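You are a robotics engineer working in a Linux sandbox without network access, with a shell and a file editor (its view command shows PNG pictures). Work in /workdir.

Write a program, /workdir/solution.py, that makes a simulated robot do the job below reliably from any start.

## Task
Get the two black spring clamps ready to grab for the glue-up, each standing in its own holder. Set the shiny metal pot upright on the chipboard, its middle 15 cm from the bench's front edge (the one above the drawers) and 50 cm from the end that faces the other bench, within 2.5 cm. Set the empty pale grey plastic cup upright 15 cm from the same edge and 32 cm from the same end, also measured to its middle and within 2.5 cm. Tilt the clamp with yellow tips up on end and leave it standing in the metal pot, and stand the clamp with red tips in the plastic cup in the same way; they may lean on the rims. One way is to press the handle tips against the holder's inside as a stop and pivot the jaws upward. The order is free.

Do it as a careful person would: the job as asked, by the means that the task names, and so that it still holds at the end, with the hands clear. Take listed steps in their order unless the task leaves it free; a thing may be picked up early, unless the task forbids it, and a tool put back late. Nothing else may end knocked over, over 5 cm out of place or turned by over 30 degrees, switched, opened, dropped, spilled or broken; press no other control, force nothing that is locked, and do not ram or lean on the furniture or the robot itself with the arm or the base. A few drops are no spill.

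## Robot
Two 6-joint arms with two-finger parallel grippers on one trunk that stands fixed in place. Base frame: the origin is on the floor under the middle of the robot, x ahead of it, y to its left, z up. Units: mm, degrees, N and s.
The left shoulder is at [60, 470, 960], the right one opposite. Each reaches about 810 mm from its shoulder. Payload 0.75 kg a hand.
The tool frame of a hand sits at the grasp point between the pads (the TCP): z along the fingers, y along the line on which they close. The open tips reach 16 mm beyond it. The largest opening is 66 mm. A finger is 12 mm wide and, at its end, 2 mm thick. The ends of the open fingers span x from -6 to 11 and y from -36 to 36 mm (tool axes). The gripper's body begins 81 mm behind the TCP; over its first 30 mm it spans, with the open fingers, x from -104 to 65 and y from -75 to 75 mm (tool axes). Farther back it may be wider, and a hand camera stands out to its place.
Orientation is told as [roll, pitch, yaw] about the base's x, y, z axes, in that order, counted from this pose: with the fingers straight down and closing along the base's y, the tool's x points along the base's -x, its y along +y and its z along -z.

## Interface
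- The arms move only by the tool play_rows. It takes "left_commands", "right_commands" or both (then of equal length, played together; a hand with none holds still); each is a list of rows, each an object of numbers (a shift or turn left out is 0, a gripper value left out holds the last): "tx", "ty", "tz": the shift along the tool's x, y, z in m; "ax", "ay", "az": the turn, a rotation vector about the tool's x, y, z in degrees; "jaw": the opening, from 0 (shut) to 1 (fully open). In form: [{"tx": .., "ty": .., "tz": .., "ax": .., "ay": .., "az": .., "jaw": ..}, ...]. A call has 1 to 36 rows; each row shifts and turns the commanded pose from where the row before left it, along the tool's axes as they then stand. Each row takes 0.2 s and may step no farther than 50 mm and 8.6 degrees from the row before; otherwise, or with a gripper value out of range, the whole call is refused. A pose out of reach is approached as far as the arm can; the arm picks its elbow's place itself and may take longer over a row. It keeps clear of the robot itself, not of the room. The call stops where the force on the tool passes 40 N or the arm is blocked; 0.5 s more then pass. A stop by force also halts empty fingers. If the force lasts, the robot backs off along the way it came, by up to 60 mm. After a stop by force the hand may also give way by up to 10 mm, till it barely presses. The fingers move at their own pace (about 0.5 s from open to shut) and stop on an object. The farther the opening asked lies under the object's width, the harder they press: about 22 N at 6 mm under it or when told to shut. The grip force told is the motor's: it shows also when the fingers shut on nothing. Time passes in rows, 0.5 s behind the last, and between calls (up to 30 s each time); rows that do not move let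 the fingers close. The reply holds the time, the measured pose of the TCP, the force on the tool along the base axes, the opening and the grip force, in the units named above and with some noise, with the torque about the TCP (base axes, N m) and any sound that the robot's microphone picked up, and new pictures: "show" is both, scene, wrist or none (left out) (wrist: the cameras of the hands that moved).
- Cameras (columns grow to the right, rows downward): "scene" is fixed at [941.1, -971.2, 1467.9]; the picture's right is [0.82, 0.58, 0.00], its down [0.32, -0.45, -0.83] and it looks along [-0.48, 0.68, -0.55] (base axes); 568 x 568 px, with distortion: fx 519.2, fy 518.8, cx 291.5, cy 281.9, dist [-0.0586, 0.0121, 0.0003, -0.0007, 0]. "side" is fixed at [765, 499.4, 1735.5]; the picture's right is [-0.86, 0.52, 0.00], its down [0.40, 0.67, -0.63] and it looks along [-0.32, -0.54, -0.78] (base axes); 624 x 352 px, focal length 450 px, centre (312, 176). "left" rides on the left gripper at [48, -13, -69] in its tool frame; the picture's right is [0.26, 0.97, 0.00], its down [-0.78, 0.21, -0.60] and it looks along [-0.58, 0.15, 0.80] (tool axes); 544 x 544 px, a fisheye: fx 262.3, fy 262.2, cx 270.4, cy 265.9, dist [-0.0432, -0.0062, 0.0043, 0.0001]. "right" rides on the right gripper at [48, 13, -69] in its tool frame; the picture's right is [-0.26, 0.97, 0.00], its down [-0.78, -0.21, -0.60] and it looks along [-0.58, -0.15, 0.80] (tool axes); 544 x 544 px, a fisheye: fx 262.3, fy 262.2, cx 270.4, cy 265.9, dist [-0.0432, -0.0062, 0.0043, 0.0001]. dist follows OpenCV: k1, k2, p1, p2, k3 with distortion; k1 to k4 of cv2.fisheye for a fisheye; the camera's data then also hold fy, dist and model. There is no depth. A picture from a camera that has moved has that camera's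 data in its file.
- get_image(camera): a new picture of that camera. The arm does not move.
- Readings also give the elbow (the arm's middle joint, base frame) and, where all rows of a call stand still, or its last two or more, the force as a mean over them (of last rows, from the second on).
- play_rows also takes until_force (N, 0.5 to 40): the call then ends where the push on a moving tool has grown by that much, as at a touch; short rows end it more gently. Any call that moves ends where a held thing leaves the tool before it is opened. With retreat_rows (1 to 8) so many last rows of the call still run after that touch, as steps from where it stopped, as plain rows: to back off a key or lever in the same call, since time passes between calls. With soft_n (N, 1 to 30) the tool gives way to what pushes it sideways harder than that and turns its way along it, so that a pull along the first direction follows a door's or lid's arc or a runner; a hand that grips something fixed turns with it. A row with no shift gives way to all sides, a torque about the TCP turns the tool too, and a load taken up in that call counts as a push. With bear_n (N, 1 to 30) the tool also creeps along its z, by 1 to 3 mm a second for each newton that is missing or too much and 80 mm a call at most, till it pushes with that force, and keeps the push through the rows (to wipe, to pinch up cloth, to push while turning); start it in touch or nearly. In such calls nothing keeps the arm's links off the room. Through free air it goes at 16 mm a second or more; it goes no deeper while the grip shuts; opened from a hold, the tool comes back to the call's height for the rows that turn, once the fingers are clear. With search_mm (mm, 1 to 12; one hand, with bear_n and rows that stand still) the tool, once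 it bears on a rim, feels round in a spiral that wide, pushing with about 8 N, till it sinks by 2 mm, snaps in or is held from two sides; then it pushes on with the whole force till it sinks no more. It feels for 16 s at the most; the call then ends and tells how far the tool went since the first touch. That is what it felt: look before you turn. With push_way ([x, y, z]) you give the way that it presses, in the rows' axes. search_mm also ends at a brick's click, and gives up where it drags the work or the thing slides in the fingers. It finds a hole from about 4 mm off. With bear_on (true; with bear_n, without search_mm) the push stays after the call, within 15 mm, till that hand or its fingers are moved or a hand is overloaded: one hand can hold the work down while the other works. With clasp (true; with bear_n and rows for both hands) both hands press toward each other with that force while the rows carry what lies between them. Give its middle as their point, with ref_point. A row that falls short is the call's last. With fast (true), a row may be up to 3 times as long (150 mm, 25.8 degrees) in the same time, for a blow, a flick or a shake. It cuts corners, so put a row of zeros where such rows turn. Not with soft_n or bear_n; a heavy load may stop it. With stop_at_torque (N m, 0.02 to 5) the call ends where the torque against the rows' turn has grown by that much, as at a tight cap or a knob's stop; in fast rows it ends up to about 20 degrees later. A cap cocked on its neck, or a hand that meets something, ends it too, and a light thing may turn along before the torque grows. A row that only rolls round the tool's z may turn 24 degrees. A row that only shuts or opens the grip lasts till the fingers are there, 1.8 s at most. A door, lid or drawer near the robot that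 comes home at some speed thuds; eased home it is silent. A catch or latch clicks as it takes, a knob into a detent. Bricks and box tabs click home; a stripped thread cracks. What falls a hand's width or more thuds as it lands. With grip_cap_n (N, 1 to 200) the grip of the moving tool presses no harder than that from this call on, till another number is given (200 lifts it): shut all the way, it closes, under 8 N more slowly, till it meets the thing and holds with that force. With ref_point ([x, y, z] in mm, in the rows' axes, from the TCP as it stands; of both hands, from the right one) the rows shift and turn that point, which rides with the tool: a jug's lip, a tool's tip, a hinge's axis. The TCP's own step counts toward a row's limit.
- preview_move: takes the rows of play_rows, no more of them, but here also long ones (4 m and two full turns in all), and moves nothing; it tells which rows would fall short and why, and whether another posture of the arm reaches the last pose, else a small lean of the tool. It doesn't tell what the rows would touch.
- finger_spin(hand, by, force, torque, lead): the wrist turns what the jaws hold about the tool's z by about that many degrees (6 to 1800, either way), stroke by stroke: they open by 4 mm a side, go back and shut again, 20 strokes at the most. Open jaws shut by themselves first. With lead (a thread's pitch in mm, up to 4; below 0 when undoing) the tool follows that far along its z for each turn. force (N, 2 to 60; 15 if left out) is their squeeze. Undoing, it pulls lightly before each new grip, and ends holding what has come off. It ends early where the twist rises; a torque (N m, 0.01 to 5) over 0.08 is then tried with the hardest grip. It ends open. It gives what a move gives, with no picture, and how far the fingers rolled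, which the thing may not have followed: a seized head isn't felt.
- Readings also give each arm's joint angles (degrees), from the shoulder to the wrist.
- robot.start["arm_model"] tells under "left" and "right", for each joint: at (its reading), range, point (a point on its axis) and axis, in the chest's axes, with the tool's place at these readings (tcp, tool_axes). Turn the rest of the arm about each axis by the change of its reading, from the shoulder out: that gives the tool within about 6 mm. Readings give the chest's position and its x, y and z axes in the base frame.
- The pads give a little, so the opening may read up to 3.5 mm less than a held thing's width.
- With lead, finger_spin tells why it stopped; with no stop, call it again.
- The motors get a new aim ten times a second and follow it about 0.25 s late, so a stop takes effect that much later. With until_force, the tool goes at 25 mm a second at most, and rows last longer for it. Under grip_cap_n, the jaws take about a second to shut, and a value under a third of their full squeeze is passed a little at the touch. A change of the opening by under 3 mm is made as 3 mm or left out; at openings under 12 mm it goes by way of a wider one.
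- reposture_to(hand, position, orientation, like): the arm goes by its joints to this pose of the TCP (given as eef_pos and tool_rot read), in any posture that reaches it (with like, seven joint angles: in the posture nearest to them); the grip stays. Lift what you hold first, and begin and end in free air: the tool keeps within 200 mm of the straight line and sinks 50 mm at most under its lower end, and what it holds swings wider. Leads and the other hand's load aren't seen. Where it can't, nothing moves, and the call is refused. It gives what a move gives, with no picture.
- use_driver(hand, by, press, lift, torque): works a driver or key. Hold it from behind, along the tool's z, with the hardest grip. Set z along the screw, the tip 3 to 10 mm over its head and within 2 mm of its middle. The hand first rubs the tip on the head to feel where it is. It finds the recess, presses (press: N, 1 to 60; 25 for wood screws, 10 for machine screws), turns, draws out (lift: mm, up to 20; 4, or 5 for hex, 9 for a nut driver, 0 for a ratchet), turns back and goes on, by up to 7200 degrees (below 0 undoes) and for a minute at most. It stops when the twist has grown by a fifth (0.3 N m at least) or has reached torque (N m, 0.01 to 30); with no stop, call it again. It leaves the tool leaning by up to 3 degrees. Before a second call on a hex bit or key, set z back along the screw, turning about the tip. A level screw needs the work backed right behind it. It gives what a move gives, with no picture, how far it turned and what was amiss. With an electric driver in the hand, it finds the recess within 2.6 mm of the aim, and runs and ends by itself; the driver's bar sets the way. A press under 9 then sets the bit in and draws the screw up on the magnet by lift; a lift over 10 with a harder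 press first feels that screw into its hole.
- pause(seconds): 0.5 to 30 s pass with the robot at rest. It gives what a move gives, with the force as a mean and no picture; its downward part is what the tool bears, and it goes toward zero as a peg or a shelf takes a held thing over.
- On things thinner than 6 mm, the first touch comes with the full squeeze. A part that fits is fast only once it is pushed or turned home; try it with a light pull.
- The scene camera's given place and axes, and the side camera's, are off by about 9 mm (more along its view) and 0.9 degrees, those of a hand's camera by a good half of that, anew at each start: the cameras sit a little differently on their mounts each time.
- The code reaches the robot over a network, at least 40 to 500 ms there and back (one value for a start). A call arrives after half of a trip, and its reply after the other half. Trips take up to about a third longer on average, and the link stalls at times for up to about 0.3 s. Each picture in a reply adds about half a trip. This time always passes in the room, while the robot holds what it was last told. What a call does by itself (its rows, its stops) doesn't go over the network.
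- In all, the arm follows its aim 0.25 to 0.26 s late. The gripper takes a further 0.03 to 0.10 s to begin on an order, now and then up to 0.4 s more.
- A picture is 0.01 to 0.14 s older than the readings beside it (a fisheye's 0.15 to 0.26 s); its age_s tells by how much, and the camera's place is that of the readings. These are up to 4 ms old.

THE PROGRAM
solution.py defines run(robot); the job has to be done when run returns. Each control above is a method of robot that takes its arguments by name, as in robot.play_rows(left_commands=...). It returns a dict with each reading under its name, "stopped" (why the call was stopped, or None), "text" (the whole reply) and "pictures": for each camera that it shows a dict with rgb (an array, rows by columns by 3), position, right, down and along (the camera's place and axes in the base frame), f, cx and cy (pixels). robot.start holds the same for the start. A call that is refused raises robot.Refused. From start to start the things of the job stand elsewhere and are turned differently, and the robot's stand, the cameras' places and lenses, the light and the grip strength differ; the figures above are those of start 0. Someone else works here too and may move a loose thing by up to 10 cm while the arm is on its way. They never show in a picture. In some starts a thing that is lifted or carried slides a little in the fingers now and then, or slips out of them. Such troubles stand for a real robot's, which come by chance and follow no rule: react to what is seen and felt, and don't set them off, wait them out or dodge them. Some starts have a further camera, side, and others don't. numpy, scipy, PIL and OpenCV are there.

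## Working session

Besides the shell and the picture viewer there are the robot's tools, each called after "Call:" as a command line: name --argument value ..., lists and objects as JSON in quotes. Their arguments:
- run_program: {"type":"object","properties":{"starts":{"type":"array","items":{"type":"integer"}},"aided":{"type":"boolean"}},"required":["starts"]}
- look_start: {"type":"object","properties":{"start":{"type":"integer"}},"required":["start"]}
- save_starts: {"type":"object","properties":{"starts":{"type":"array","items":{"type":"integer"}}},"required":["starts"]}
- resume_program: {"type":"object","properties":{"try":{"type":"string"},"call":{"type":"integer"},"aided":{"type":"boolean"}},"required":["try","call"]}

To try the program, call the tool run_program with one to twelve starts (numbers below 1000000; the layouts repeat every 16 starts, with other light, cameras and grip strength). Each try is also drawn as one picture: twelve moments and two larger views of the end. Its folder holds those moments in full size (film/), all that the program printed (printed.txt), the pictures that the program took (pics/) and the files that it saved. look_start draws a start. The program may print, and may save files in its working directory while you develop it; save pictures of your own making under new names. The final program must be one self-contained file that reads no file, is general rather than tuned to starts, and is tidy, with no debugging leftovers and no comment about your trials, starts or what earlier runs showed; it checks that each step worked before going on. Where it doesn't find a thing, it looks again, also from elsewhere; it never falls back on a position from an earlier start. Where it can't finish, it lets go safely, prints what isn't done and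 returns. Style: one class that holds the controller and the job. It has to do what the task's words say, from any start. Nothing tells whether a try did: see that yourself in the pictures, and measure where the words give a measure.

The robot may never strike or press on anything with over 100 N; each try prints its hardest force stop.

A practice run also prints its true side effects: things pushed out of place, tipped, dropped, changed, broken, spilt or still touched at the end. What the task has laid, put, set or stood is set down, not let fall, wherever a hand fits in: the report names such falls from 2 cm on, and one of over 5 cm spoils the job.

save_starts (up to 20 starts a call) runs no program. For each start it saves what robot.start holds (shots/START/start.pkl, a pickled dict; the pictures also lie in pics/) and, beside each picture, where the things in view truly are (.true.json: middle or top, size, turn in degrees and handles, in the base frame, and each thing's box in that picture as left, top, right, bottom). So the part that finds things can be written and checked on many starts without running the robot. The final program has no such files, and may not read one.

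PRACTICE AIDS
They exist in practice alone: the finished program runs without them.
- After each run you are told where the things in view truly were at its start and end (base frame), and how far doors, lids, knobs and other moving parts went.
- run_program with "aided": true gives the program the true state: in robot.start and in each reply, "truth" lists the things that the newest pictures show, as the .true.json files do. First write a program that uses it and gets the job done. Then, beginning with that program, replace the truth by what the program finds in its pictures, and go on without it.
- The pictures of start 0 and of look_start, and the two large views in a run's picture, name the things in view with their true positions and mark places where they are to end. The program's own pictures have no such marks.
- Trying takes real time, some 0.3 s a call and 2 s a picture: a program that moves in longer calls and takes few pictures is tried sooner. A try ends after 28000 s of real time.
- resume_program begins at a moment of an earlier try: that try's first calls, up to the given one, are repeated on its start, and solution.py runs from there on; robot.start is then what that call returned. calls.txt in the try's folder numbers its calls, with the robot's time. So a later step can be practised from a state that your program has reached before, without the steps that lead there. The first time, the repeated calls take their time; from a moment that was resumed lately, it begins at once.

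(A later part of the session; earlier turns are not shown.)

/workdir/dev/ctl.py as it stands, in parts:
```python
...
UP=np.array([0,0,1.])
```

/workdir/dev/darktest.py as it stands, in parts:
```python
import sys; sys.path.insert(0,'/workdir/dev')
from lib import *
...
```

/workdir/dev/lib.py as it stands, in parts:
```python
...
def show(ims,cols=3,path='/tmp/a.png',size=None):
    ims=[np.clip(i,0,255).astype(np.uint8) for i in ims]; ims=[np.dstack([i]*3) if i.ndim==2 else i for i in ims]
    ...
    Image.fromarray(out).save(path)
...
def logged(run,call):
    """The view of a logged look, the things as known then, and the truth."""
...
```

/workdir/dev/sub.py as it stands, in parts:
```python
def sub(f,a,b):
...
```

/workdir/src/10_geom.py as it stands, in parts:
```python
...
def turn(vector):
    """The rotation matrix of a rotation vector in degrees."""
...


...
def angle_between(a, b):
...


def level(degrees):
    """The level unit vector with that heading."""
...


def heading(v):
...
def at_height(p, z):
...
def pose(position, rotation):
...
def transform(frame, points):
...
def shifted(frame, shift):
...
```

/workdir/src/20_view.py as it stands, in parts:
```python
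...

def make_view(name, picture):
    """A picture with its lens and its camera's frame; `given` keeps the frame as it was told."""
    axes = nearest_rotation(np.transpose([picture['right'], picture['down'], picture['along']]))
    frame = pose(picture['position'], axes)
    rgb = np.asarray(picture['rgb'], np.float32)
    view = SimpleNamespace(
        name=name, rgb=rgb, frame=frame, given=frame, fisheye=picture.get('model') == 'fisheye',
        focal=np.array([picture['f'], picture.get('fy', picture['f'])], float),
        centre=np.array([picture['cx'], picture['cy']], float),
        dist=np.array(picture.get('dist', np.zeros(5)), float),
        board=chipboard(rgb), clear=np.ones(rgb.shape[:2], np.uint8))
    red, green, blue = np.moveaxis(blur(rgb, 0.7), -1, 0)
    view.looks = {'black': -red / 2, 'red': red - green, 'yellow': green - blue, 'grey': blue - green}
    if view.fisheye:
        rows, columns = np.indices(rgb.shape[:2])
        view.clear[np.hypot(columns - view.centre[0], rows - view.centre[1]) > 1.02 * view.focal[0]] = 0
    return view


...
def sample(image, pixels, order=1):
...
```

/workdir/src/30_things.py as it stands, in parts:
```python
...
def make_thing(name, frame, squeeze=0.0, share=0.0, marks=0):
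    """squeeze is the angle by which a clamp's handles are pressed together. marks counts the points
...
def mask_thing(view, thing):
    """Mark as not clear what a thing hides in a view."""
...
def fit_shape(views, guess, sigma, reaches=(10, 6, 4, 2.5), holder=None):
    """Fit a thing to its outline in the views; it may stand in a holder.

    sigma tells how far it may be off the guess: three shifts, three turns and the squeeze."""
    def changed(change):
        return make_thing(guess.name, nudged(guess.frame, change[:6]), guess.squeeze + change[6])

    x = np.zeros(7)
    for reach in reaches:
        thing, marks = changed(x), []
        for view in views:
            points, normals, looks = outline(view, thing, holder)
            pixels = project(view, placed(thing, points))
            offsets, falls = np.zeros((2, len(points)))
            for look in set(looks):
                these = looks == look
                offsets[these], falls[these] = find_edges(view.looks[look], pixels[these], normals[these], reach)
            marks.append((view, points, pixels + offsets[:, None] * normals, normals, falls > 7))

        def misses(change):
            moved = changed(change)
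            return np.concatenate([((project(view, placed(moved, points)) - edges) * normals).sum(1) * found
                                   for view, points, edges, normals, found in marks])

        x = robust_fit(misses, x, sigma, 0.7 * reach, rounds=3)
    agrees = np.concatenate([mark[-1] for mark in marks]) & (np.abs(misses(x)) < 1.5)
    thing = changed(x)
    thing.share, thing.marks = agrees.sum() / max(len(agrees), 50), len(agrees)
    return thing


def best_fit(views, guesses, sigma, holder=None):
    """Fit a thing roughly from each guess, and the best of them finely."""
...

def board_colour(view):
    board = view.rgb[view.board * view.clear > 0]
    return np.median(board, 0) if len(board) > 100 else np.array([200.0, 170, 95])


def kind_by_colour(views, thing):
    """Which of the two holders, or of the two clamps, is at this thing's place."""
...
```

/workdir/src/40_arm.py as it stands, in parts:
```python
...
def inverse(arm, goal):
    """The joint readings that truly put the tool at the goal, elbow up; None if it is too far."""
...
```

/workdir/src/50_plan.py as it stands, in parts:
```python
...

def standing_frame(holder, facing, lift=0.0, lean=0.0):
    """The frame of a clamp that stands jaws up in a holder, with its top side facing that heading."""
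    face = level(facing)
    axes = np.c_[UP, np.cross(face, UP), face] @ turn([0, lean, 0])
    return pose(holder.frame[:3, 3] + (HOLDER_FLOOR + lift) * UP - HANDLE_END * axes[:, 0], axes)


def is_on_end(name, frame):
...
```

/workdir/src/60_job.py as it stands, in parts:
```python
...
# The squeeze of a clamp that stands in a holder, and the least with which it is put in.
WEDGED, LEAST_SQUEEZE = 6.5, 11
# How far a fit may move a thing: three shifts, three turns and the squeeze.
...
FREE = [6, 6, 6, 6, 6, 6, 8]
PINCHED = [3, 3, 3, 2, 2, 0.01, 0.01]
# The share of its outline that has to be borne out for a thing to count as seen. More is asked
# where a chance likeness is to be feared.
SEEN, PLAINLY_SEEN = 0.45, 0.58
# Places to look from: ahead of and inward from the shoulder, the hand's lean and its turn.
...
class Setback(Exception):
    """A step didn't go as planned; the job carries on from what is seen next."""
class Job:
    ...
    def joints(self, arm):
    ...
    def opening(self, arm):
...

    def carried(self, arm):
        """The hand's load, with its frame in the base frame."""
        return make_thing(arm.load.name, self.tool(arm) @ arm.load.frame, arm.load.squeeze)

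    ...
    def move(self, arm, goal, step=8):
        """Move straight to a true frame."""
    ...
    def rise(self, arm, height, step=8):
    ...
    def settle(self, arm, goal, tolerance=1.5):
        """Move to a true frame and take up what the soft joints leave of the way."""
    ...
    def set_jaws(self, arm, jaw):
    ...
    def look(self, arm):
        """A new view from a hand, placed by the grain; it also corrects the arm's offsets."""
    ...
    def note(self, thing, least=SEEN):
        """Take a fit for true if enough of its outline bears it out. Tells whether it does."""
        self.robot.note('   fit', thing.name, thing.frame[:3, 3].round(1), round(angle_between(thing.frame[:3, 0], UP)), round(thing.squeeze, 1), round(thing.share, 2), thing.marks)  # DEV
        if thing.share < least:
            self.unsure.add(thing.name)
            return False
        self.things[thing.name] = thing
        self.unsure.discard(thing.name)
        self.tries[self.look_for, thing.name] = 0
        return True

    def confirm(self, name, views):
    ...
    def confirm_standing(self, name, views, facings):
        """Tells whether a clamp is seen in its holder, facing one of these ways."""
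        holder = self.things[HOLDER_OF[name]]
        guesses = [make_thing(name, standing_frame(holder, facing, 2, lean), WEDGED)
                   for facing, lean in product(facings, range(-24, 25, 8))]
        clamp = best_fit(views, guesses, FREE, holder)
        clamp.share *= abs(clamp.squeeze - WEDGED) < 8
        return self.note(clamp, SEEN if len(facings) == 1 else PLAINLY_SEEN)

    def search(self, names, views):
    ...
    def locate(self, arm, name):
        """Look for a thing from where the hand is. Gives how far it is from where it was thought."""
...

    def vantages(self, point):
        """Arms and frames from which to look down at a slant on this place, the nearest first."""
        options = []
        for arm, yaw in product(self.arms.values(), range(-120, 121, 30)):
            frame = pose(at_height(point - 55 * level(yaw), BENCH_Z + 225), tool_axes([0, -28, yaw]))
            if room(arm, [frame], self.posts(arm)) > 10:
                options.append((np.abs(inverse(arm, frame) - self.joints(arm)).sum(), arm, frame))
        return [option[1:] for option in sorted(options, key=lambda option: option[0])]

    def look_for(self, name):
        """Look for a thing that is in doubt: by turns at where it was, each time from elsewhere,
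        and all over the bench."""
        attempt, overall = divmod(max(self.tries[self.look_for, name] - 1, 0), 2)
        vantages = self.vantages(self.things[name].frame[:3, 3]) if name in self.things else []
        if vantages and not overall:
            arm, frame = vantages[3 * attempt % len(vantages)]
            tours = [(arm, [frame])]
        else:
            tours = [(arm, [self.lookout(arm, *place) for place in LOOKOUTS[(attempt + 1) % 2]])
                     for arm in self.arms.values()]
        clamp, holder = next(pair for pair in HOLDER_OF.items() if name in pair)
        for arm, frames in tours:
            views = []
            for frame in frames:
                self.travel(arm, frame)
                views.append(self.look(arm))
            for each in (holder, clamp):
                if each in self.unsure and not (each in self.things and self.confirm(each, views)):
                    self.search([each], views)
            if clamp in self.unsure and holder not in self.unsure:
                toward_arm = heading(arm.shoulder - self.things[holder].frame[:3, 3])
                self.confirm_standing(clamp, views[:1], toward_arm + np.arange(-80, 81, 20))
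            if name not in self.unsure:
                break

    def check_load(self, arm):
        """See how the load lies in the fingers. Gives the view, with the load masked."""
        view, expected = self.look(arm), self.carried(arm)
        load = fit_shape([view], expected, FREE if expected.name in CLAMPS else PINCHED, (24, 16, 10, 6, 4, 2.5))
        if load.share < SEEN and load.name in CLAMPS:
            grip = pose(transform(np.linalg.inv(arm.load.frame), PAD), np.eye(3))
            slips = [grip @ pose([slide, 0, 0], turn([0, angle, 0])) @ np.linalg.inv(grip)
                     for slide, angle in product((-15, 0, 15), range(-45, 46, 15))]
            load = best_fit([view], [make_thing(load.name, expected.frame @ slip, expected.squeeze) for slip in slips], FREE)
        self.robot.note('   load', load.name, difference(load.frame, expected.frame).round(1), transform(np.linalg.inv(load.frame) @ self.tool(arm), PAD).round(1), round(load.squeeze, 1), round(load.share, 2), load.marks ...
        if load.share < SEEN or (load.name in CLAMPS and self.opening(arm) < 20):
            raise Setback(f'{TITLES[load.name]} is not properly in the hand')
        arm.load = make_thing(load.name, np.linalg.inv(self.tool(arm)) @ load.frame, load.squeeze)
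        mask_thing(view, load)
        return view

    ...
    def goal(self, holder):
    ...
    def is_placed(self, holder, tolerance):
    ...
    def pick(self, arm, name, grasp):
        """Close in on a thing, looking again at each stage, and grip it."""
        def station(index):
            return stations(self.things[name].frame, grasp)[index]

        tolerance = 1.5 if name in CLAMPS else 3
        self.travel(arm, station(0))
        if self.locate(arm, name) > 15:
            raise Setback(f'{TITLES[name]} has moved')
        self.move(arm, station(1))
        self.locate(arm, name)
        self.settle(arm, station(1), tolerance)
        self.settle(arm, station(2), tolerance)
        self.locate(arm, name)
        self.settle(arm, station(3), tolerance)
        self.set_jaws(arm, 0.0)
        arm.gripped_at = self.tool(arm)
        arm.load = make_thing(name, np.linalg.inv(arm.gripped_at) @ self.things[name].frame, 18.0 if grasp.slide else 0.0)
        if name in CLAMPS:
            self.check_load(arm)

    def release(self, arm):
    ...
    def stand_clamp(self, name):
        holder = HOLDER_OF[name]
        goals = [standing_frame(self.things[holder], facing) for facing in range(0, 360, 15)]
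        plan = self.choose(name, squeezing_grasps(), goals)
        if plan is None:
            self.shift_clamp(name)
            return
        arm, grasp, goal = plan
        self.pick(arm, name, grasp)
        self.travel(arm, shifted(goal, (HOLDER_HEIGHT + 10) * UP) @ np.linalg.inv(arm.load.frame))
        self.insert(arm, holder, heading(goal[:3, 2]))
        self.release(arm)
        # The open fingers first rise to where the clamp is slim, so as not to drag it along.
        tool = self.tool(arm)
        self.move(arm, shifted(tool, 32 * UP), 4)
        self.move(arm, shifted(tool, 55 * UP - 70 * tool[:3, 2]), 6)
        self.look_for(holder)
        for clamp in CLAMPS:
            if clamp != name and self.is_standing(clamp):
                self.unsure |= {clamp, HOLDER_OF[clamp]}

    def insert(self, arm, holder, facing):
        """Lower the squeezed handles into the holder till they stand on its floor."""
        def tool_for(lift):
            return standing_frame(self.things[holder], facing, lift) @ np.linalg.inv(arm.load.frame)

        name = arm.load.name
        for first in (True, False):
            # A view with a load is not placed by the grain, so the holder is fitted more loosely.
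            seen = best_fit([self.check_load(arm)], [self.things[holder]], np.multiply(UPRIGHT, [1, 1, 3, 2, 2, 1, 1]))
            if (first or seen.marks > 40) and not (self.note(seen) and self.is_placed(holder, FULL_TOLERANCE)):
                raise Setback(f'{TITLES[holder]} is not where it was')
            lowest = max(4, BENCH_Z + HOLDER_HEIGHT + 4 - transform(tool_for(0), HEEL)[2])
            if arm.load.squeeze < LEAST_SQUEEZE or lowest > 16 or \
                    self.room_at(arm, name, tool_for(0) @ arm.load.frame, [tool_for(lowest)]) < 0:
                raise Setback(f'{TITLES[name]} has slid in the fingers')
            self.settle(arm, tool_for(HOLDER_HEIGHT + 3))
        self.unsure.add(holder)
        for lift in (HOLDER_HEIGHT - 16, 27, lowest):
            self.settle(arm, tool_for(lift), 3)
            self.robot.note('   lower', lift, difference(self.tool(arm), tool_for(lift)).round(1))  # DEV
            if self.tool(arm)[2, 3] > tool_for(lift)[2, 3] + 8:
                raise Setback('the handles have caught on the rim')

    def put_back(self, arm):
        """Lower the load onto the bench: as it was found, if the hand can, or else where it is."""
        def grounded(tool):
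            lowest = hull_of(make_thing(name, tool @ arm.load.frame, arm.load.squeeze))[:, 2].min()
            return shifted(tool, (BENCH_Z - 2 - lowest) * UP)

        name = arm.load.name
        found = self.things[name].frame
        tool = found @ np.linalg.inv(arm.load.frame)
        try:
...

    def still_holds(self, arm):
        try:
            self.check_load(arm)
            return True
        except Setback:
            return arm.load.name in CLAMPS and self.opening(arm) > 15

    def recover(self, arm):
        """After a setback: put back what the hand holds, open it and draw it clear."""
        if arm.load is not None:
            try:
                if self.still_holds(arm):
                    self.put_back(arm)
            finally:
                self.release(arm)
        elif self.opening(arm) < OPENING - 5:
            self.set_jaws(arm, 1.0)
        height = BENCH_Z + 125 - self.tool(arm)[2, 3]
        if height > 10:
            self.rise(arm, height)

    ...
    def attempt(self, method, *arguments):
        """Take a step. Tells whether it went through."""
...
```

```bash
cd /workdir && export OMP_NUM_THREADS=1 OPENBLAS_NUM_THREADS=1 && cp -r src src_v17 && cat dev/sub.py && cat > /tmp/e.py <<'E'
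import sys; sys.path.insert(0,'/workdir/dev')
from sub import sub
# dark marks
sub('20_', """    view.looks = {'black': -red / 2,""", """    view.dark = np.uint8(red < 0.3 * board_colour(view)[0])
    view.looks = {'black': -red / 2,""")
sub('30_', '''def board_colour(view):
    board = view.rgb[view.board * view.clear > 0]
    return np.median(board, 0) if len(board) > 100 else np.array([200.0, 170, 95])


''', '')
sub('20_', '''def make_view(name, picture):''', '''def board_colour(view):
    board = view.rgb[view.board * view.clear > 0]
    return np.median(board, 0) if len(board) > 100 else np.array([200.0, 170, 95])


def make_view(name, picture):''')
sub('30_', '''        thing, marks = changed(x), []
''', '''        thing, marks, blind = changed(x), [], []
''')
sub('30_', '''normals, falls > 7))
''', '''normals, falls > 7))
            blind.extend((looks == 'black') & (sample(view.dark, pixels + 4 * normals, 0) > 0))
''')
sub('30_', '''    thing = changed(x)
    thing.share, thing.marks = agrees.sum() / max(len(agrees), 50), len(agrees)
''', '''    # Black against a dark ground needn't show.
    telling = np.sum(agrees | ~np.array(blind, bool))
    thing = changed(x)
    thing.share, thing.marks = agrees.sum() / max(telling, 0.7 * len(agrees), 50), len(agrees)
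''')
sub('30_', '''            for look in set(looks):''', '''            for look in set(looks):''')
# plan
sub('50_', '''def standing_frame(''', '''def slips(load):
    """The ways in which a load may have slid in the fingers, as changes of its own frame."""
    if load.name in HOLDERS:
        return [pose(-drop * UP, np.eye(3)) for drop in (0, 5, 10, 15)]
    grip = pose(transform(np.linalg.inv(load.frame), PAD), np.eye(3))
    return [grip @ pose([slide, 0, 0], turn([0, angle, 0])) @ np.linalg.inv(grip)
            for slide, angle in product((-15, 0, 15), range(-45, 46, 15))]


def standing_frame(''')
# job
sub('60_', 'WEDGED, LEAST_SQUEEZE = 6.5, 11', 'WEDGED, LEAST_SQUEEZE = 6.5, 8')
sub('60_', 'SEEN, PLAINLY_SEEN = 0.45, 0.58', 'GLIMPSED, SEEN, PLAINLY_SEEN = 0.3, 0.48, 0.6')
sub('60_', '''        view, expected = self.look(arm), self.carried(arm)
        load = fit_shape([view], expected, FREE if expected.name in CLAMPS else PINCHED, (24, 16, 10, 6, 4, 2.5))
        if load.share < SEEN and load.name in CLAMPS:
            grip = pose(transform(np.linalg.inv(arm.load.frame), PAD), np.eye(3))
            slips = [grip @ pose([slide, 0, 0], turn([0, angle, 0])) @ np.linalg.inv(grip)
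                     for slide, angle in product((-15, 0, 15), range(-45, 46, 15))]
            load = best_fit([view], [make_thing(load.name, expected.frame @ slip, expected.squeeze) for slip in slips], FREE)
''', '''        view, expected, name = self.look(arm), self.carried(arm), arm.load.name
        if not self.holds(arm):
            raise Setback(f'{TITLES[name]} is not in the hand')
        sigma = FREE if name in CLAMPS else PINCHED
        load = fit_shape([view], expected, sigma, (24, 16, 10, 6, 4, 2.5))
        if load.share < PLAINLY_SEEN:
            guesses = [make_thing(name, expected.frame @ slip, expected.squeeze) for slip in slips(arm.load)]
            load = best_fit([view], [load, *guesses], sigma)
''')
sub('60_', '''        if load.share < SEEN or (load.name in CLAMPS and self.opening(arm) < 20):
            raise Setback(f'{TITLES[load.name]} is not properly in the hand')
        arm.load = make_thing(load.name, np.linalg.inv(self.tool(arm)) @ load.frame, load.squeeze)
        mask_thing(view, load)
''', '''        if load.share >= SEEN:
            arm.load = make_thing(name, np.linalg.inv(self.tool(arm)) @ load.frame, load.squeeze)
        elif name in CLAMPS:
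            raise Setback(f'{TITLES[name]} is not properly in the hand')
        mask_thing(view, load)
''')
sub('60_', '''    def carried(self, arm):''', '''    def holds(self, arm):
        """Whether the load still keeps the fingers apart."""
        return self.opening(arm) > (15 if arm.load.name in CLAMPS else 1.1)

    def carried(self, arm):''')
sub('60_', '''    def still_holds(self, arm):
        try:
            self.check_load(arm)
            return True
        except Setback:
            return arm.load.name in CLAMPS and self.opening(arm) > 15

''', '')
sub('60_', '''                if self.still_holds(arm):
''', '''                self.attempt(self.check_load, arm)
                if self.holds(arm):
''')
sub('60_', '''        self.locate(arm, name)
        self.settle(arm, station(3), tolerance)
''', '''        self.locate(arm, name)
        if grasp.slide:
            self.move(arm, shifted(station(3), 3 * UP))
        self.settle(arm, station(3), tolerance)
''')
sub('60_', '''        self.unsure.add(thing.name)
        self.set_jaws(arm, 1.0)
''', '''        self.unsure.add(thing.name)
        self.set_jaws(arm, 1.0)
        if thing.squeeze > 4:
            # The open fingers slide on to where the clamp is slim, so as not to drag it along.
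            along = UP if is_on_end(thing.name, thing.frame) else level(heading(thing.frame[:3, 0])) + 0.15 * UP
            self.move(arm, shifted(self.tool(arm), 32 * along), 4)
''')
sub('60_', '''        self.insert(arm, holder, heading(goal[:3, 2]))
        self.release(arm)
        # The open fingers first rise to where the clamp is slim, so as not to drag it along.
        tool = self.tool(arm)
        self.move(arm, shifted(tool, 32 * UP), 4)
        self.move(arm, shifted(tool, 55 * UP - 70 * tool[:3, 2]), 6)
''', '''        gap = self.insert(arm, holder, heading(goal[:3, 2]))
        self.release(arm)
        if gap > 6:
            self.push_home(arm, gap)
        tool = self.tool(arm)
        self.move(arm, shifted(tool, 23 * UP - 70 * tool[:3, 2]), 6)
''')
sub('60_', '''        """Lower the squeezed handles into the holder till they stand on its floor."""''',
 '''        """Lower the squeezed handles into the holder, as far as its rim lets the fingers.

        Gives the gap that is left between the handles and its floor."""''')
sub('60_', '''            if (first or seen.marks > 40) and not (self.note(seen) and self.is_placed(holder, FULL_TOLERANCE)):
                raise Setback(f'{TITLES[holder]} is not where it was')
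''', '''            if first or seen.marks > 40:
                self.note(seen, GLIMPSED if first else SEEN)
            if not self.is_placed(holder, FULL_TOLERANCE):
                raise Setback(f'{TITLES[holder]} is not where it was')
''')
sub('60_', '''                raise Setback('the handles have caught on the rim')
''', '''                raise Setback('the handles have caught on the rim')
        return lowest

    def push_home(self, arm, gap):
        """With the open fingers round a clamp that is wedged above its holder's floor, push it down."""
        self.rise(arm, gap - 22)
        self.set_jaws(arm, 0.0)
        self.rise(arm, -gap - 3, 3)
        self.set_jaws(arm, 1.0)
        self.rise(arm, 25, 4)
''')
sub('60_', '''    def vantages(self, point):
        """Arms and frames from which to look down at a slant on this place, the nearest first."""
        options = []
''', '''    def vantages(self, name, clamp):
        """Arms and frames from which to look down at a slant on a thing. Those come first that are
        near and, if the clamp is on end, face its flat side."""
        point, options = self.things[name].frame[:3, 3], []
        on_end = clamp in self.things and is_on_end(clamp, self.things[clamp].frame)
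''')
sub('60_', '''                options.append((np.abs(inverse(arm, frame) - self.joints(arm)).sum(), arm, frame))
''', '''                askance = abs(level(yaw) @ self.things[clamp].frame[:3, 1]) if on_end else 0
                options.append((np.abs(inverse(arm, frame) - self.joints(arm)).sum() + 250 * askance, arm, frame))
''')
sub('60_', '''        vantages = self.vantages(self.things[name].frame[:3, 3]) if name in self.things else []
''', '''        clamp, holder = next(pair for pair in HOLDER_OF.items() if name in pair)
        vantages = self.vantages(name, clamp) if name in self.things else []
''')
sub('60_', '''                     for arm in self.arms.values()]
        clamp, holder = next(pair for pair in HOLDER_OF.items() if name in pair)
''', '''                     for arm in self.arms.values()]
''')
E
python /tmp/e.py && cat > /tmp/t.py <<'E'
import sys; sys.path.insert(0,'/workdir/dev')
from lib import *
import os
# standing fits: positives and negatives
for d in sorted(glob.glob('runs/017_start*')):
    run=os.path.basename(d); T=open(d+'/trace.txt').read().split('\n'); out=[]
    for l in T:
        if l and l[0]!=' ': cur=l
        elif l.strip().startswith('reg') and ('look_for' in cur or 'set_down/locate' in cur):
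            call=int(cur.split()[0]); v,th,tr=logged(run,call)
            if call>200: continue
            for c,h in HOLDER_OF.items():
                if h not in th or np.linalg.norm((th[h].frame[:2,3]-v.frame[:2,3]))>160: continue
                H=best_fit([v],[make_thing(h,pose(at_height(th[h].frame[:3,3],860),np.eye(3)))],UPRIGHT)
                if H.share<.5: continue
                isin=any(t['name']=='spring clamp' and t['centre'][2]>900 and np.hypot(*(np.array(t['centre'][:2])-H.frame[:2,3]))<45 for t in tr)
                sh=[60,470 if v.name=='left' else -470,0]
                fac=heading(np.array(sh)-H.frame[:3,3])+np.arange(-80,81,20)
                f=best_fit([v],[make_thing(c,standing_frame(H,a,2,b),WEDGED) for a,b in product(fac,range(-24,25,8))],FREE,H)
                out.append(f"{call}{c[0]}{'+' if isin else '-'}{f.share:.2f}/{f.squeeze:.0f}")
    print(run,*out,flush=True)
E
time python /tmp/t.py
```

```text
def sub(f,a,b):
    f=[g for g in __import__('glob').glob('/workdir/src/*.py') if f in g][0]
    s=open(f).read(); assert s.count(a)==1,(f,a,s.count(a)); open(f,'w').write(s.replace(a,b))
017_start33 46y-0.24/14 64r-0.45/-16 115y+0.93/6 164r+0.89/6 167y+0.72/6
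017_start39 30r-0.28/16 65y-0.33/14 98y+0.84/7 128r+0.81/8 131y+0.77/7
017_start40 33y-0.53/-11 50r-0.48/-8 84y+0.85/7 122r+0.85/5 124y+0.81/7
017_start41 46y-0.39/0 64r-0.60/-12 103y+0.83/7 131r+0.79/6 134y+0.71/-6 136y+0.69/-2
017_start42 31y-0.18/-20 48r-0.38/-6 124y+0.57/12 126y+0.70/-6 128r-0.53/8 135y+0.55/3 141y+0.74/6 196r-0.55/14
017_start43 30y-0.43/-13 47r-0.24/-1 76y+0.82/7 111r+0.85/7 114y+0.72/-0
017_start44 31y-0.25/-2 49r-0.22/-26 80y+0.86/7 110r+0.90/6 113y+0.77/7
017_start45 30y-0.57/-7 47r-0.30/2 98y+0.79/7 122r+0.85/6 124y+0.78/6
017_start46 20r-0.53/-6 39y-0.25/-37 54r-0.33/16 82y+0.74/6 117r-0.49/-4 143r+0.84/6 145y+0.75/7
017_start47 30y-0.30/-3 45r-0.48/-10 75y+0.72/6 130r+0.92/6 133y+0.87/7
real	0m46.754s
user	0m46.392s
sys	0m0.238s
```

```bash
cd /workdir && export OMP_NUM_THREADS=1 OPENBLAS_NUM_THREADS=1 && sed -i 's/range(-24,25,8))\],FREE,H)/range(-24,25,8))],[4,4,3,5,5,6,.2],H)/' /tmp/t.py && python /tmp/t.py
```

```text
017_start33 46y-0.22/6 64r-0.31/6 115y+0.92/6 164r+0.89/7 167y+0.72/6
017_start39 30r-0.32/7 65y-0.39/6 98y+0.84/7 128r+0.78/7 131y+0.77/6
017_start40 33y-0.28/6 50r-0.32/6 84y+0.86/7 122r+0.81/6 124y+0.80/7
017_start41 46y-0.31/6 64r-0.25/7 103y+0.84/7 131r+0.80/6 134y+0.74/6 136y+0.72/6
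017_start42 31y-0.36/6 48r-0.32/7 124y+0.60/6 126y+0.69/6 128r-0.54/7 135y+0.50/6 141y+0.76/6 196r-0.49/7
017_start43 30y-0.32/6 47r-0.17/7 76y+0.82/7 111r+0.85/7 114y+0.72/6
017_start44 31y-0.23/7 49r-0.33/6 80y+0.87/7 110r+0.90/6 113y+0.78/7
017_start45 30y-0.51/6 47r-0.33/6 98y+0.79/7 122r+0.86/6 124y+0.76/6
017_start46 20r-0.46/6 39y-0.40/6 54r-0.34/7 82y+0.76/6 117r-0.29/6 143r+0.83/6 145y+0.74/7
017_start47 30y-0.21/6 45r-0.50/6 75y+0.71/6 130r+0.92/6 133y+0.89/7
```

```bash
cd /workdir && export OMP_NUM_THREADS=1 OPENBLAS_NUM_THREADS=1 && grep -n "GLIMPSED\|push_home\|def holds\|def slips\|askance\|view.dark" src/*.py | cut -c1-150 && cat > /tmp/e.py <<'E'
import sys; sys.path.insert(0,'/workdir/dev')
from sub import sub
sub('60_', 'GLIMPSED, SEEN, PLAINLY_SEEN = 0.3, 0.48, 0.6', 'GLIMPSED, SEEN, PLAINLY_SEEN = 0.3, 0.48, 0.63')
sub('60_', '''PINCHED = [''', '''STANDING = [4, 4, 3, 5, 5, 6, 0.2]
PINCHED = [''')
sub('60_', '''        clamp = best_fit(views, guesses, FREE, holder)
        clamp.share *= abs(clamp.squeeze - WEDGED) < 8
        return self.note(clamp, SEEN if len(facings) == 1 else PLAINLY_SEEN)
''', '''        return self.note(best_fit(views, guesses, STANDING, holder), PLAINLY_SEEN)
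''')
E
python /tmp/e.py && cat > /tmp/t2.py <<'E'
import sys; sys.path.insert(0,'/workdir/dev')
from lib import *
v,th,tr=logged('017_start47',40)
for z in (876,):
    g=make_thing('cup',pose([391,77,z],np.eye(3)))
    for d in (0,5,10,15):
        f=fit_shape([v],make_thing('cup',shifted(g.frame,(6-d)*UP)),PINCHED,(16,9,6,4,2.5)); print(d,f.frame[:3,3].round(1),round(angle_between(f.frame[:3,2],UP),1),f.share)
E
python /tmp/t2.py; ls dev/cases 2>/dev/null | head -3; sed -n 1,40p dev/searchtest.py
```

```text
src/20_view.py:28:    view.dark = np.uint8(red < 0.3 * board_colour(view)[0])
src/30_things.py:133:            blind.extend((looks == 'black') & (sample(view.dark, pixels + 4 * normals, 0) > 0))
src/50_plan.py:107:def slips(load):
src/60_job.py:21:GLIMPSED, SEEN, PLAINLY_SEEN = 0.3, 0.48, 0.6
src/60_job.py:60:    def holds(self, arm):
src/60_job.py:283:                askance = abs(level(yaw) @ self.things[clamp].frame[:3, 1]) if on_end else 0
src/60_job.py:284:                options.append((np.abs(inverse(arm, frame) - self.joints(arm)).sum() + 250 * askance, arm, frame))
src/60_job.py:464:            self.push_home(arm, gap)
src/60_job.py:484:                self.note(seen, GLIMPSED if first else SEEN)
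src/60_job.py:500:    def push_home(self, arm, gap):
0 [388.4  78.  873.8] 0.4 0.890625
5 [389.2  77.5 873. ] 0.5 0.875
10 [389.9  77.  872.3] 1.3 0.8507462686567164
15 [390.4  76.6 871.8] 1.8 0.835820895522388
import sys; sys.path.insert(0,'/workdir/dev')
import lib
from lib import *
from ctl import clamp_frame
for f in sorted(glob.glob('/workdir/cases/survey_*.pk'))[int(sys.argv[1])::2]:
    views,bench,T=pickle.load(open(f,'rb')); views=[revive(v) for v in views]; close=[v for v in views if v.fisheye]; t0=time.time(); out=[]; false=[0,0]
    P={n:(np.array(t['centre']) if n in HOLDERS else clamp_frame(t)[0]) for n,t in T.items()}
    for k,(kinds,find) in enumerate(((HOLDERS,holder_guesses),(CLAMPS,clamp_guesses))):
        for g in find(views,bench):
            for n in kinds:
                t=best_fit(close,[make_thing(n,g)],FLAT); near=[m for m in kinds if np.linalg.norm(P[m][:2]-t.frame[:2,3])<15]
                if not near: false[k]=max(false[k],round(t.share,2))
                elif near[0]==n:
                    if n in HOLDERS: col=np.median([c[2] for c in [colour_inside([view], placed(t, ring(HOLDER_RADIUS - 8, HOLDER_HEIGHT))) for view in close] if c.min()<1])
                    else: c=colour_inside(close,placed(t,[[x, y, 0] for x in range(-76, -42, 4) for y in (-40.5, 40.5)] + [[x, 0, 0] for x in range(55, 66, 2)])); col=c[1]/c[0]
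                    out.append(f"{n[0]} {t.share:.2f} c{col:.2f}{'' if kind_by_colour(close,t)==n else ' WRONG'} {(t.frame[:2,3]-P[n][:2]).round().astype(int)}")
    print(f[-14:-3],' | '.join(sorted(out)),'false',*false,round(time.time()-t0),flush=True)
```

```bash
cd /workdir && export OMP_NUM_THREADS=1 OPENBLAS_NUM_THREADS=1 && (python dev/searchtest.py 0 > /tmp/s0.txt 2>&1 & python dev/searchtest.py 1 > /tmp/s1.txt 2>&1; wait; cat /tmp/s0.txt /tmp/s1.txt | sed -E 's/ c[0-9.]+ / /g' | sort | cut -c1-150)
```

```text
014_start16 c 0.68 [0 4] | p 0.99 [1 4] | r 0.88 [1 2] | y 0.86 [0 3] | y 0.86 [0 3] false 0.1 0.21 3
014_start18 c 0.87 [5 0] | p 1.00 [ 3 -2] | r 0.85 [3 0] | y 0.82 [ 2 -1] false 0.54 0.36 3
014_start19 c 0.99 [-4  1] | p 1.00 [-2 -1] | r 0.46 [0 1] | y 0.85 [-3  0] false 0.42 0.25 3
014_start22 c 0.97 [1 0] | p 1.00 [2 0] | r 0.89 [ 3 -2] | y 0.89 [3 2] false 0.18 0.39 3
014_start23 c 0.89 [-1  3] | p 1.00 [0 1] | r 0.85 [-2  2] | y 0.82 [-2  1] false 0.32 0.26 3
014_start26 c 0.97 [ 1 -1] | p 1.00 [ 2 -1] | r 0.70 [ 2 -1] | y 0.56 [ 1 -4] | y 0.81 [ 3 -2] false 0.42 0.24 3
014_start28 c 0.66 [-3  0] | c 0.68 [-3  0] | p 1.00 [-3 -1] | r 0.93 [-3  0] | y 0.83 [-4 -1] false 0.52 0.18 3
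014_start30 c 0.97 [-1 -5] | p 1.00 [-1 -3] | r 0.71 [ 1 -4] | y 0.85 [ 1 -4] false 0.46 0.17 3
015_start19 c 0.97 [-4  1] | p 1.00 [-2 -1] | r 0.45 [1 1] | y 0.88 [-3  0] false 0.36 0.3 3
015_start30 c 0.98 [-1 -5] | p 1.00 [-1 -3] | r 0.70 [ 1 -3] | y 0.84 [ 1 -4] false 0.46 0.19 3
_013_start1 c 0.97 [-3 -3] | p 1.00 [-5  1] | r 0.88 [-2 -3] | r 0.89 [-2 -3] | y 0.88 [-4 -1] | y 0.89 [-4 -1] false 0.54 0.29 3
_013_start4 c 0.86 [-5  0] | p 1.00 [-3  0] | r 0.91 [-5 -3] | y 0.84 [-3 -2] false 0.32 0.29 3
```

Call:
run_program --starts '[42,46,47,26]' --aided true

```text
start 42: the program ran to its end; ended at 748 s after 281 calls; force stops 0; side effects: spring clamp is still touched; picture: runs/018_start42/film.png
truly, at the start (base frame, mm): oil pot middle [401.0, -184.0, 890.0], turned -100.0 degrees; chipboard outfeed top [335.0, -155.0, 860.0], turned 90.0 degrees; mixing cup middle [388.0, 299.0, 890.0], turned 8.0 degrees; spring clamp middle [260.0, -364.0, 873.0], turned -142.0 degrees; spring clamp middle [238.0, 251.0, 872.0], turned -74.0 degrees; short lattice strip middle [522.0, 63.0, 862.0], turned 88.0 degrees; short lattice strip middle [563.0, 73.0, 862.0], turned 94.0 degrees; sanding block middle [580.0, 245.0, 875.0], turned -174.0 degrees; glue brush middle [615.0, 200.0, 865.0], turned 178.0 degrees; pencil middle [621.0, 165.0, 864.0], turned 174.0 degrees; short lattice strip middle [604.0, 64.0, 862.0], turned 94.0 degrees; glue dish middle [610.0, 335.0, 879.0], turned 90.0 degrees; short lattice strip middle [645.0, 70.0, 862.0], turned 91.0 degrees; short lattice strip middle [576.0, -260.0, 867.0], turned 90.0 degrees; short lattice strip middle [611.0, -260.0, 867.0], turned 90.0 degrees
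truly, at the end (base frame, mm): oil pot middle [338.0, -98.0, 890.0], turned -93.0 degrees; chipboard outfeed top [335.0, -155.0, 860.0], turned 90.0 degrees; mixing cup middle [341.0, 80.0, 890.0], turned -16.0 degrees; spring clamp middle [326.0, -78.0, 941.0], turned 154.0 degrees; spring clamp middle [124.0, 178.0, 845.0], turned -63.0 degrees; pencil middle [566.0, -496.0, 864.0], turned 152.0 degrees; glue dish middle [610.0, 335.0, 879.0], turned 90.0 degrees; short lattice strip middle [576.0, -260.0, 867.0], turned 90.0 degrees; sanding block middle [580.0, 245.0, 875.0], turned -174.0 degrees; short lattice strip middle [611.0, -260.0, 867.0], turned 90.0 degrees; short lattice strip middle [645.0, -260.0, 867.0], turned 90.0 degrees; glue brush middle [615.0, 200.0, 865.0], turned 178.0 degrees; scorched stile middle [705.0, -365.0, 866.0], turned 92.0 degrees; long lattice strip middle [680.0, -277.0, 867.0], turned 180.0 degrees; short lattice strip middle [680.0, -260.0, 867.0], turned 90.0 degrees
truly, parts that move: top bench drawer slides from 0 (shut) to 380 (open) mm: 0 at the start, 0 to 0 on the way, 0 at the end
survey
place_holder pot
place_holder cup
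stand_clamp yellow
Setback: the right arm stopped short (stopped in row 5 (right hand): the held thing left the tool; the commanded pose is now the measured one).
Setback: the clamp with yellow tips is not in the hand.
look_for yellow
stand_clamp yellow
stand_clamp yellow
stand_clamp red
Setback: the left arm stopped short (stopped in row 10 (left hand): the held thing left the tool; the commanded pose is now the measured one).
Setback: the clamp with red tips is not in the hand.
look_for red
look_for red
look_for red
stand_clamp red
Setback: the clamp with red tips is not where it was.
look_for red
stand_clamp red
Setback: the clamp with red tips is not where it was.
look_for red
stand_clamp red
Setback: the clamp with red tips is not where it was.
look_for red
look_for red
look_for red
look_for red
look_for red
look_for red
look_for red
look_for red
look_for red
look_for red
Not done: the clamp with red tips is not seen standing in the plastic cup.

start 46: the program ran to its end; ended at 299 s after 134 calls; force stops 0; side effects: none; picture: runs/018_start46/film.png
truly, at the start (base frame, mm): oil pot middle [385.0, -146.0, 890.0], turned -114.0 degrees; chipboard outfeed top [335.0, -105.0, 860.0], turned 90.0 degrees; mixing cup middle [443.0, 377.0, 890.0], turned -119.0 degrees; spring clamp middle [311.0, -307.0, 873.0], turned -150.0 degrees; spring clamp middle [229.0, 221.0, 872.0], turned -80.0 degrees; short lattice strip middle [522.0, 113.0, 862.0], turned 88.0 degrees; short lattice strip middle [563.0, 123.0, 862.0], turned 94.0 degrees; sanding block middle [580.0, 295.0, 875.0], turned -174.0 degrees; short lattice strip middle [604.0, 114.0, 862.0], turned 94.0 degrees; glue brush middle [615.0, 250.0, 865.0], turned 178.0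 degrees; pencil middle [621.0, 215.0, 864.0], turned 174.0 degrees; short lattice strip middle [576.0, -210.0, 867.0], turned 90.0 degrees; short lattice strip middle [645.0, 120.0, 862.0], turned 91.0 degrees; short lattice strip middle [611.0, -210.0, 867.0], turned 90.0 degrees; glue dish middle [610.0, 385.0, 879.0], turned 90.0 degrees; long lattice strip middle [654.0, 12.0, 862.0], turned -178.0 degrees
truly, at the end (base frame, mm): oil pot middle [342.0, -49.0, 890.0], turned -85.0 degrees; chipboard outfeed top [335.0, -105.0, 860.0], turned 90.0 degrees; mixing cup middle [340.0, 134.0, 890.0], turned -146.0 degrees; spring clamp middle [314.0, -69.0, 935.0], turned -114.0 degrees; spring clamp middle [359.0, 124.0, 940.0], turned 18.0 degrees; pencil middle [566.0, -446.0, 864.0], turned 152.0 degrees; glue dish middle [610.0, 385.0, 879.0], turned 90.0 degrees; sanding block middle [580.0, 295.0, 875.0], turned -174.0 degrees; glue brush middle [615.0, 250.0, 865.0], turned 178.0 degrees; short lattice strip middle [576.0, -210.0, 867.0], turned 90.0 degrees; pencil middle [621.0, 215.0, 864.0], turned 174.0 degrees; short lattice strip middle [611.0, -210.0, 867.0], turned 90.0 degrees
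truly, parts that move: top bench drawer slides from 0 (shut) to 380 (open) mm: 0 at the start, 0 to 0 on the way, 0 at the end
survey
look_for red
place_holder pot
place_holder cup
stand_clamp yellow
stand_clamp red
stand_clamp red
look_for pot
Both clamps stand in their holders.

start 47: the program ran to its end; ended at 285 s after 135 calls; force stops 0; side effects: none; picture: runs/018_start47/film.png
truly, at the start (base frame, mm): oil pot middle [454.0, -276.0, 890.0], turned -24.0 degrees; chipboard outfeed top [385.0, -155.0, 860.0], turned 90.0 degrees; mixing cup middle [472.0, 332.0, 890.0], turned 165.0 degrees; spring clamp middle [304.0, -366.0, 873.0], turned -135.0 degrees; spring clamp middle [310.0, 209.0, 872.0], turned -19.0 degrees; short lattice strip middle [626.0, -260.0, 867.0], turned 90.0 degrees; short lattice strip middle [572.0, 63.0, 862.0], turned 88.0 degrees; short lattice strip middle [661.0, -260.0, 867.0], turned 90.0 degrees; short lattice strip middle [613.0, 73.0, 862.0], turned 94.0 degrees
truly, at the end (base frame, mm): oil pot middle [393.0, -102.0, 890.0], turned 8.0 degrees; chipboard outfeed top [385.0, -155.0, 860.0], turned 90.0 degrees; mixing cup middle [392.0, 78.0, 890.0], turned 107.0 degrees; spring clamp middle [382.0, -83.0, 941.0], turned 166.0 degrees; spring clamp middle [411.0, 69.0, 940.0], turned 18.0 degrees; pencil middle [616.0, -496.0, 864.0], turned 152.0 degrees; glue dish middle [660.0, 335.0, 879.0], turned 90.0 degrees; short lattice strip middle [626.0, -260.0, 867.0], turned 90.0 degrees; sanding block middle [630.0, 245.0, 875.0], turned -174.0 degrees; short lattice strip middle [661.0, -260.0, 867.0], turned 90.0 degrees
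survey
place_holder pot
place_holder cup
stand_clamp yellow
stand_clamp red
stand_clamp red
look_for pot
Both clamps stand in their holders.

start 26: the program ran to its end; ended at 278 s after 131 calls; force stops 0; side effects: none; picture: runs/018_start26/film.png
truly, at the start (base frame, mm): oil pot middle [401.0, -184.0, 890.0], turned -100.0 degrees; chipboard outfeed top [335.0, -155.0, 860.0], turned 90.0 degrees; mixing cup middle [388.0, 299.0, 890.0], turned 8.0 degrees; spring clamp middle [260.0, -364.0, 873.0], turned -142.0 degrees; spring clamp middle [238.0, 251.0, 872.0], turned -74.0 degrees; short lattice strip middle [522.0, 63.0, 862.0], turned 88.0 degrees; sanding block middle [580.0, 245.0, 875.0], turned -174.0 degrees; short lattice strip middle [563.0, 73.0, 862.0], turned 94.0 degrees; glue brush middle [615.0, 200.0, 865.0], turned 178.0 degrees; pencil middle [621.0, 165.0, 864.0], turned 174.0 degrees; short lattice strip middle [604.0, 64.0, 862.0], turned 94.0 degrees; glue dish middle [610.0, 335.0, 879.0], turned 90.0 degrees; short lattice strip middle [576.0, -260.0, 867.0], turned 90.0 degrees; short lattice strip middle [645.0, 70.0, 862.0], turned 91.0 degrees; short lattice strip middle [611.0, -260.0, 867.0], turned 90.0 degrees
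truly, at the end (base frame, mm): oil pot middle [339.0, -92.0, 890.0], turned -95.0 degrees; chipboard outfeed top [335.0, -155.0, 860.0], turned 90.0 degrees; mixing cup middle [343.0, 77.0, 890.0], turned -22.0 degrees; spring clamp middle [327.0, -75.0, 940.0], turned 163.0 degrees; spring clamp middle [364.0, 73.0, 941.0], turned 11.0 degrees; pencil middle [566.0, -496.0, 864.0], turned 152.0 degrees; glue dish middle [610.0, 335.0, 879.0], turned 90.0 degrees; short lattice strip middle [576.0, -260.0, 867.0], turned 90.0 degrees; sanding block middle [580.0, 245.0, 875.0], turned -174.0 degrees; short lattice strip middle [611.0, -260.0, 867.0], turned 90.0 degrees; short lattice strip middle [645.0, -260.0, 867.0], turned 90.0 degrees; glue brush middle [615.0, 200.0, 865.0], turned 178.0 degrees; scorched stile middle [705.0, -365.0, 866.0], turned 92.0 degrees; long lattice strip middle [680.0, -277.0, 867.0], turned 180.0 degrees; short lattice strip middle [680.0, -260.0, 867.0], turned 90.0 degrees
truly, parts that move: top bench drawer slides from 0 (shut) to 380 (open) mm: 0 at the start, 0 to 0 on the way, 0 at the end
survey
place_holder pot
place_holder cup
stand_clamp yellow
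stand_clamp yellow
stand_clamp red
look_for pot
Both clamps stand in their holders.
```

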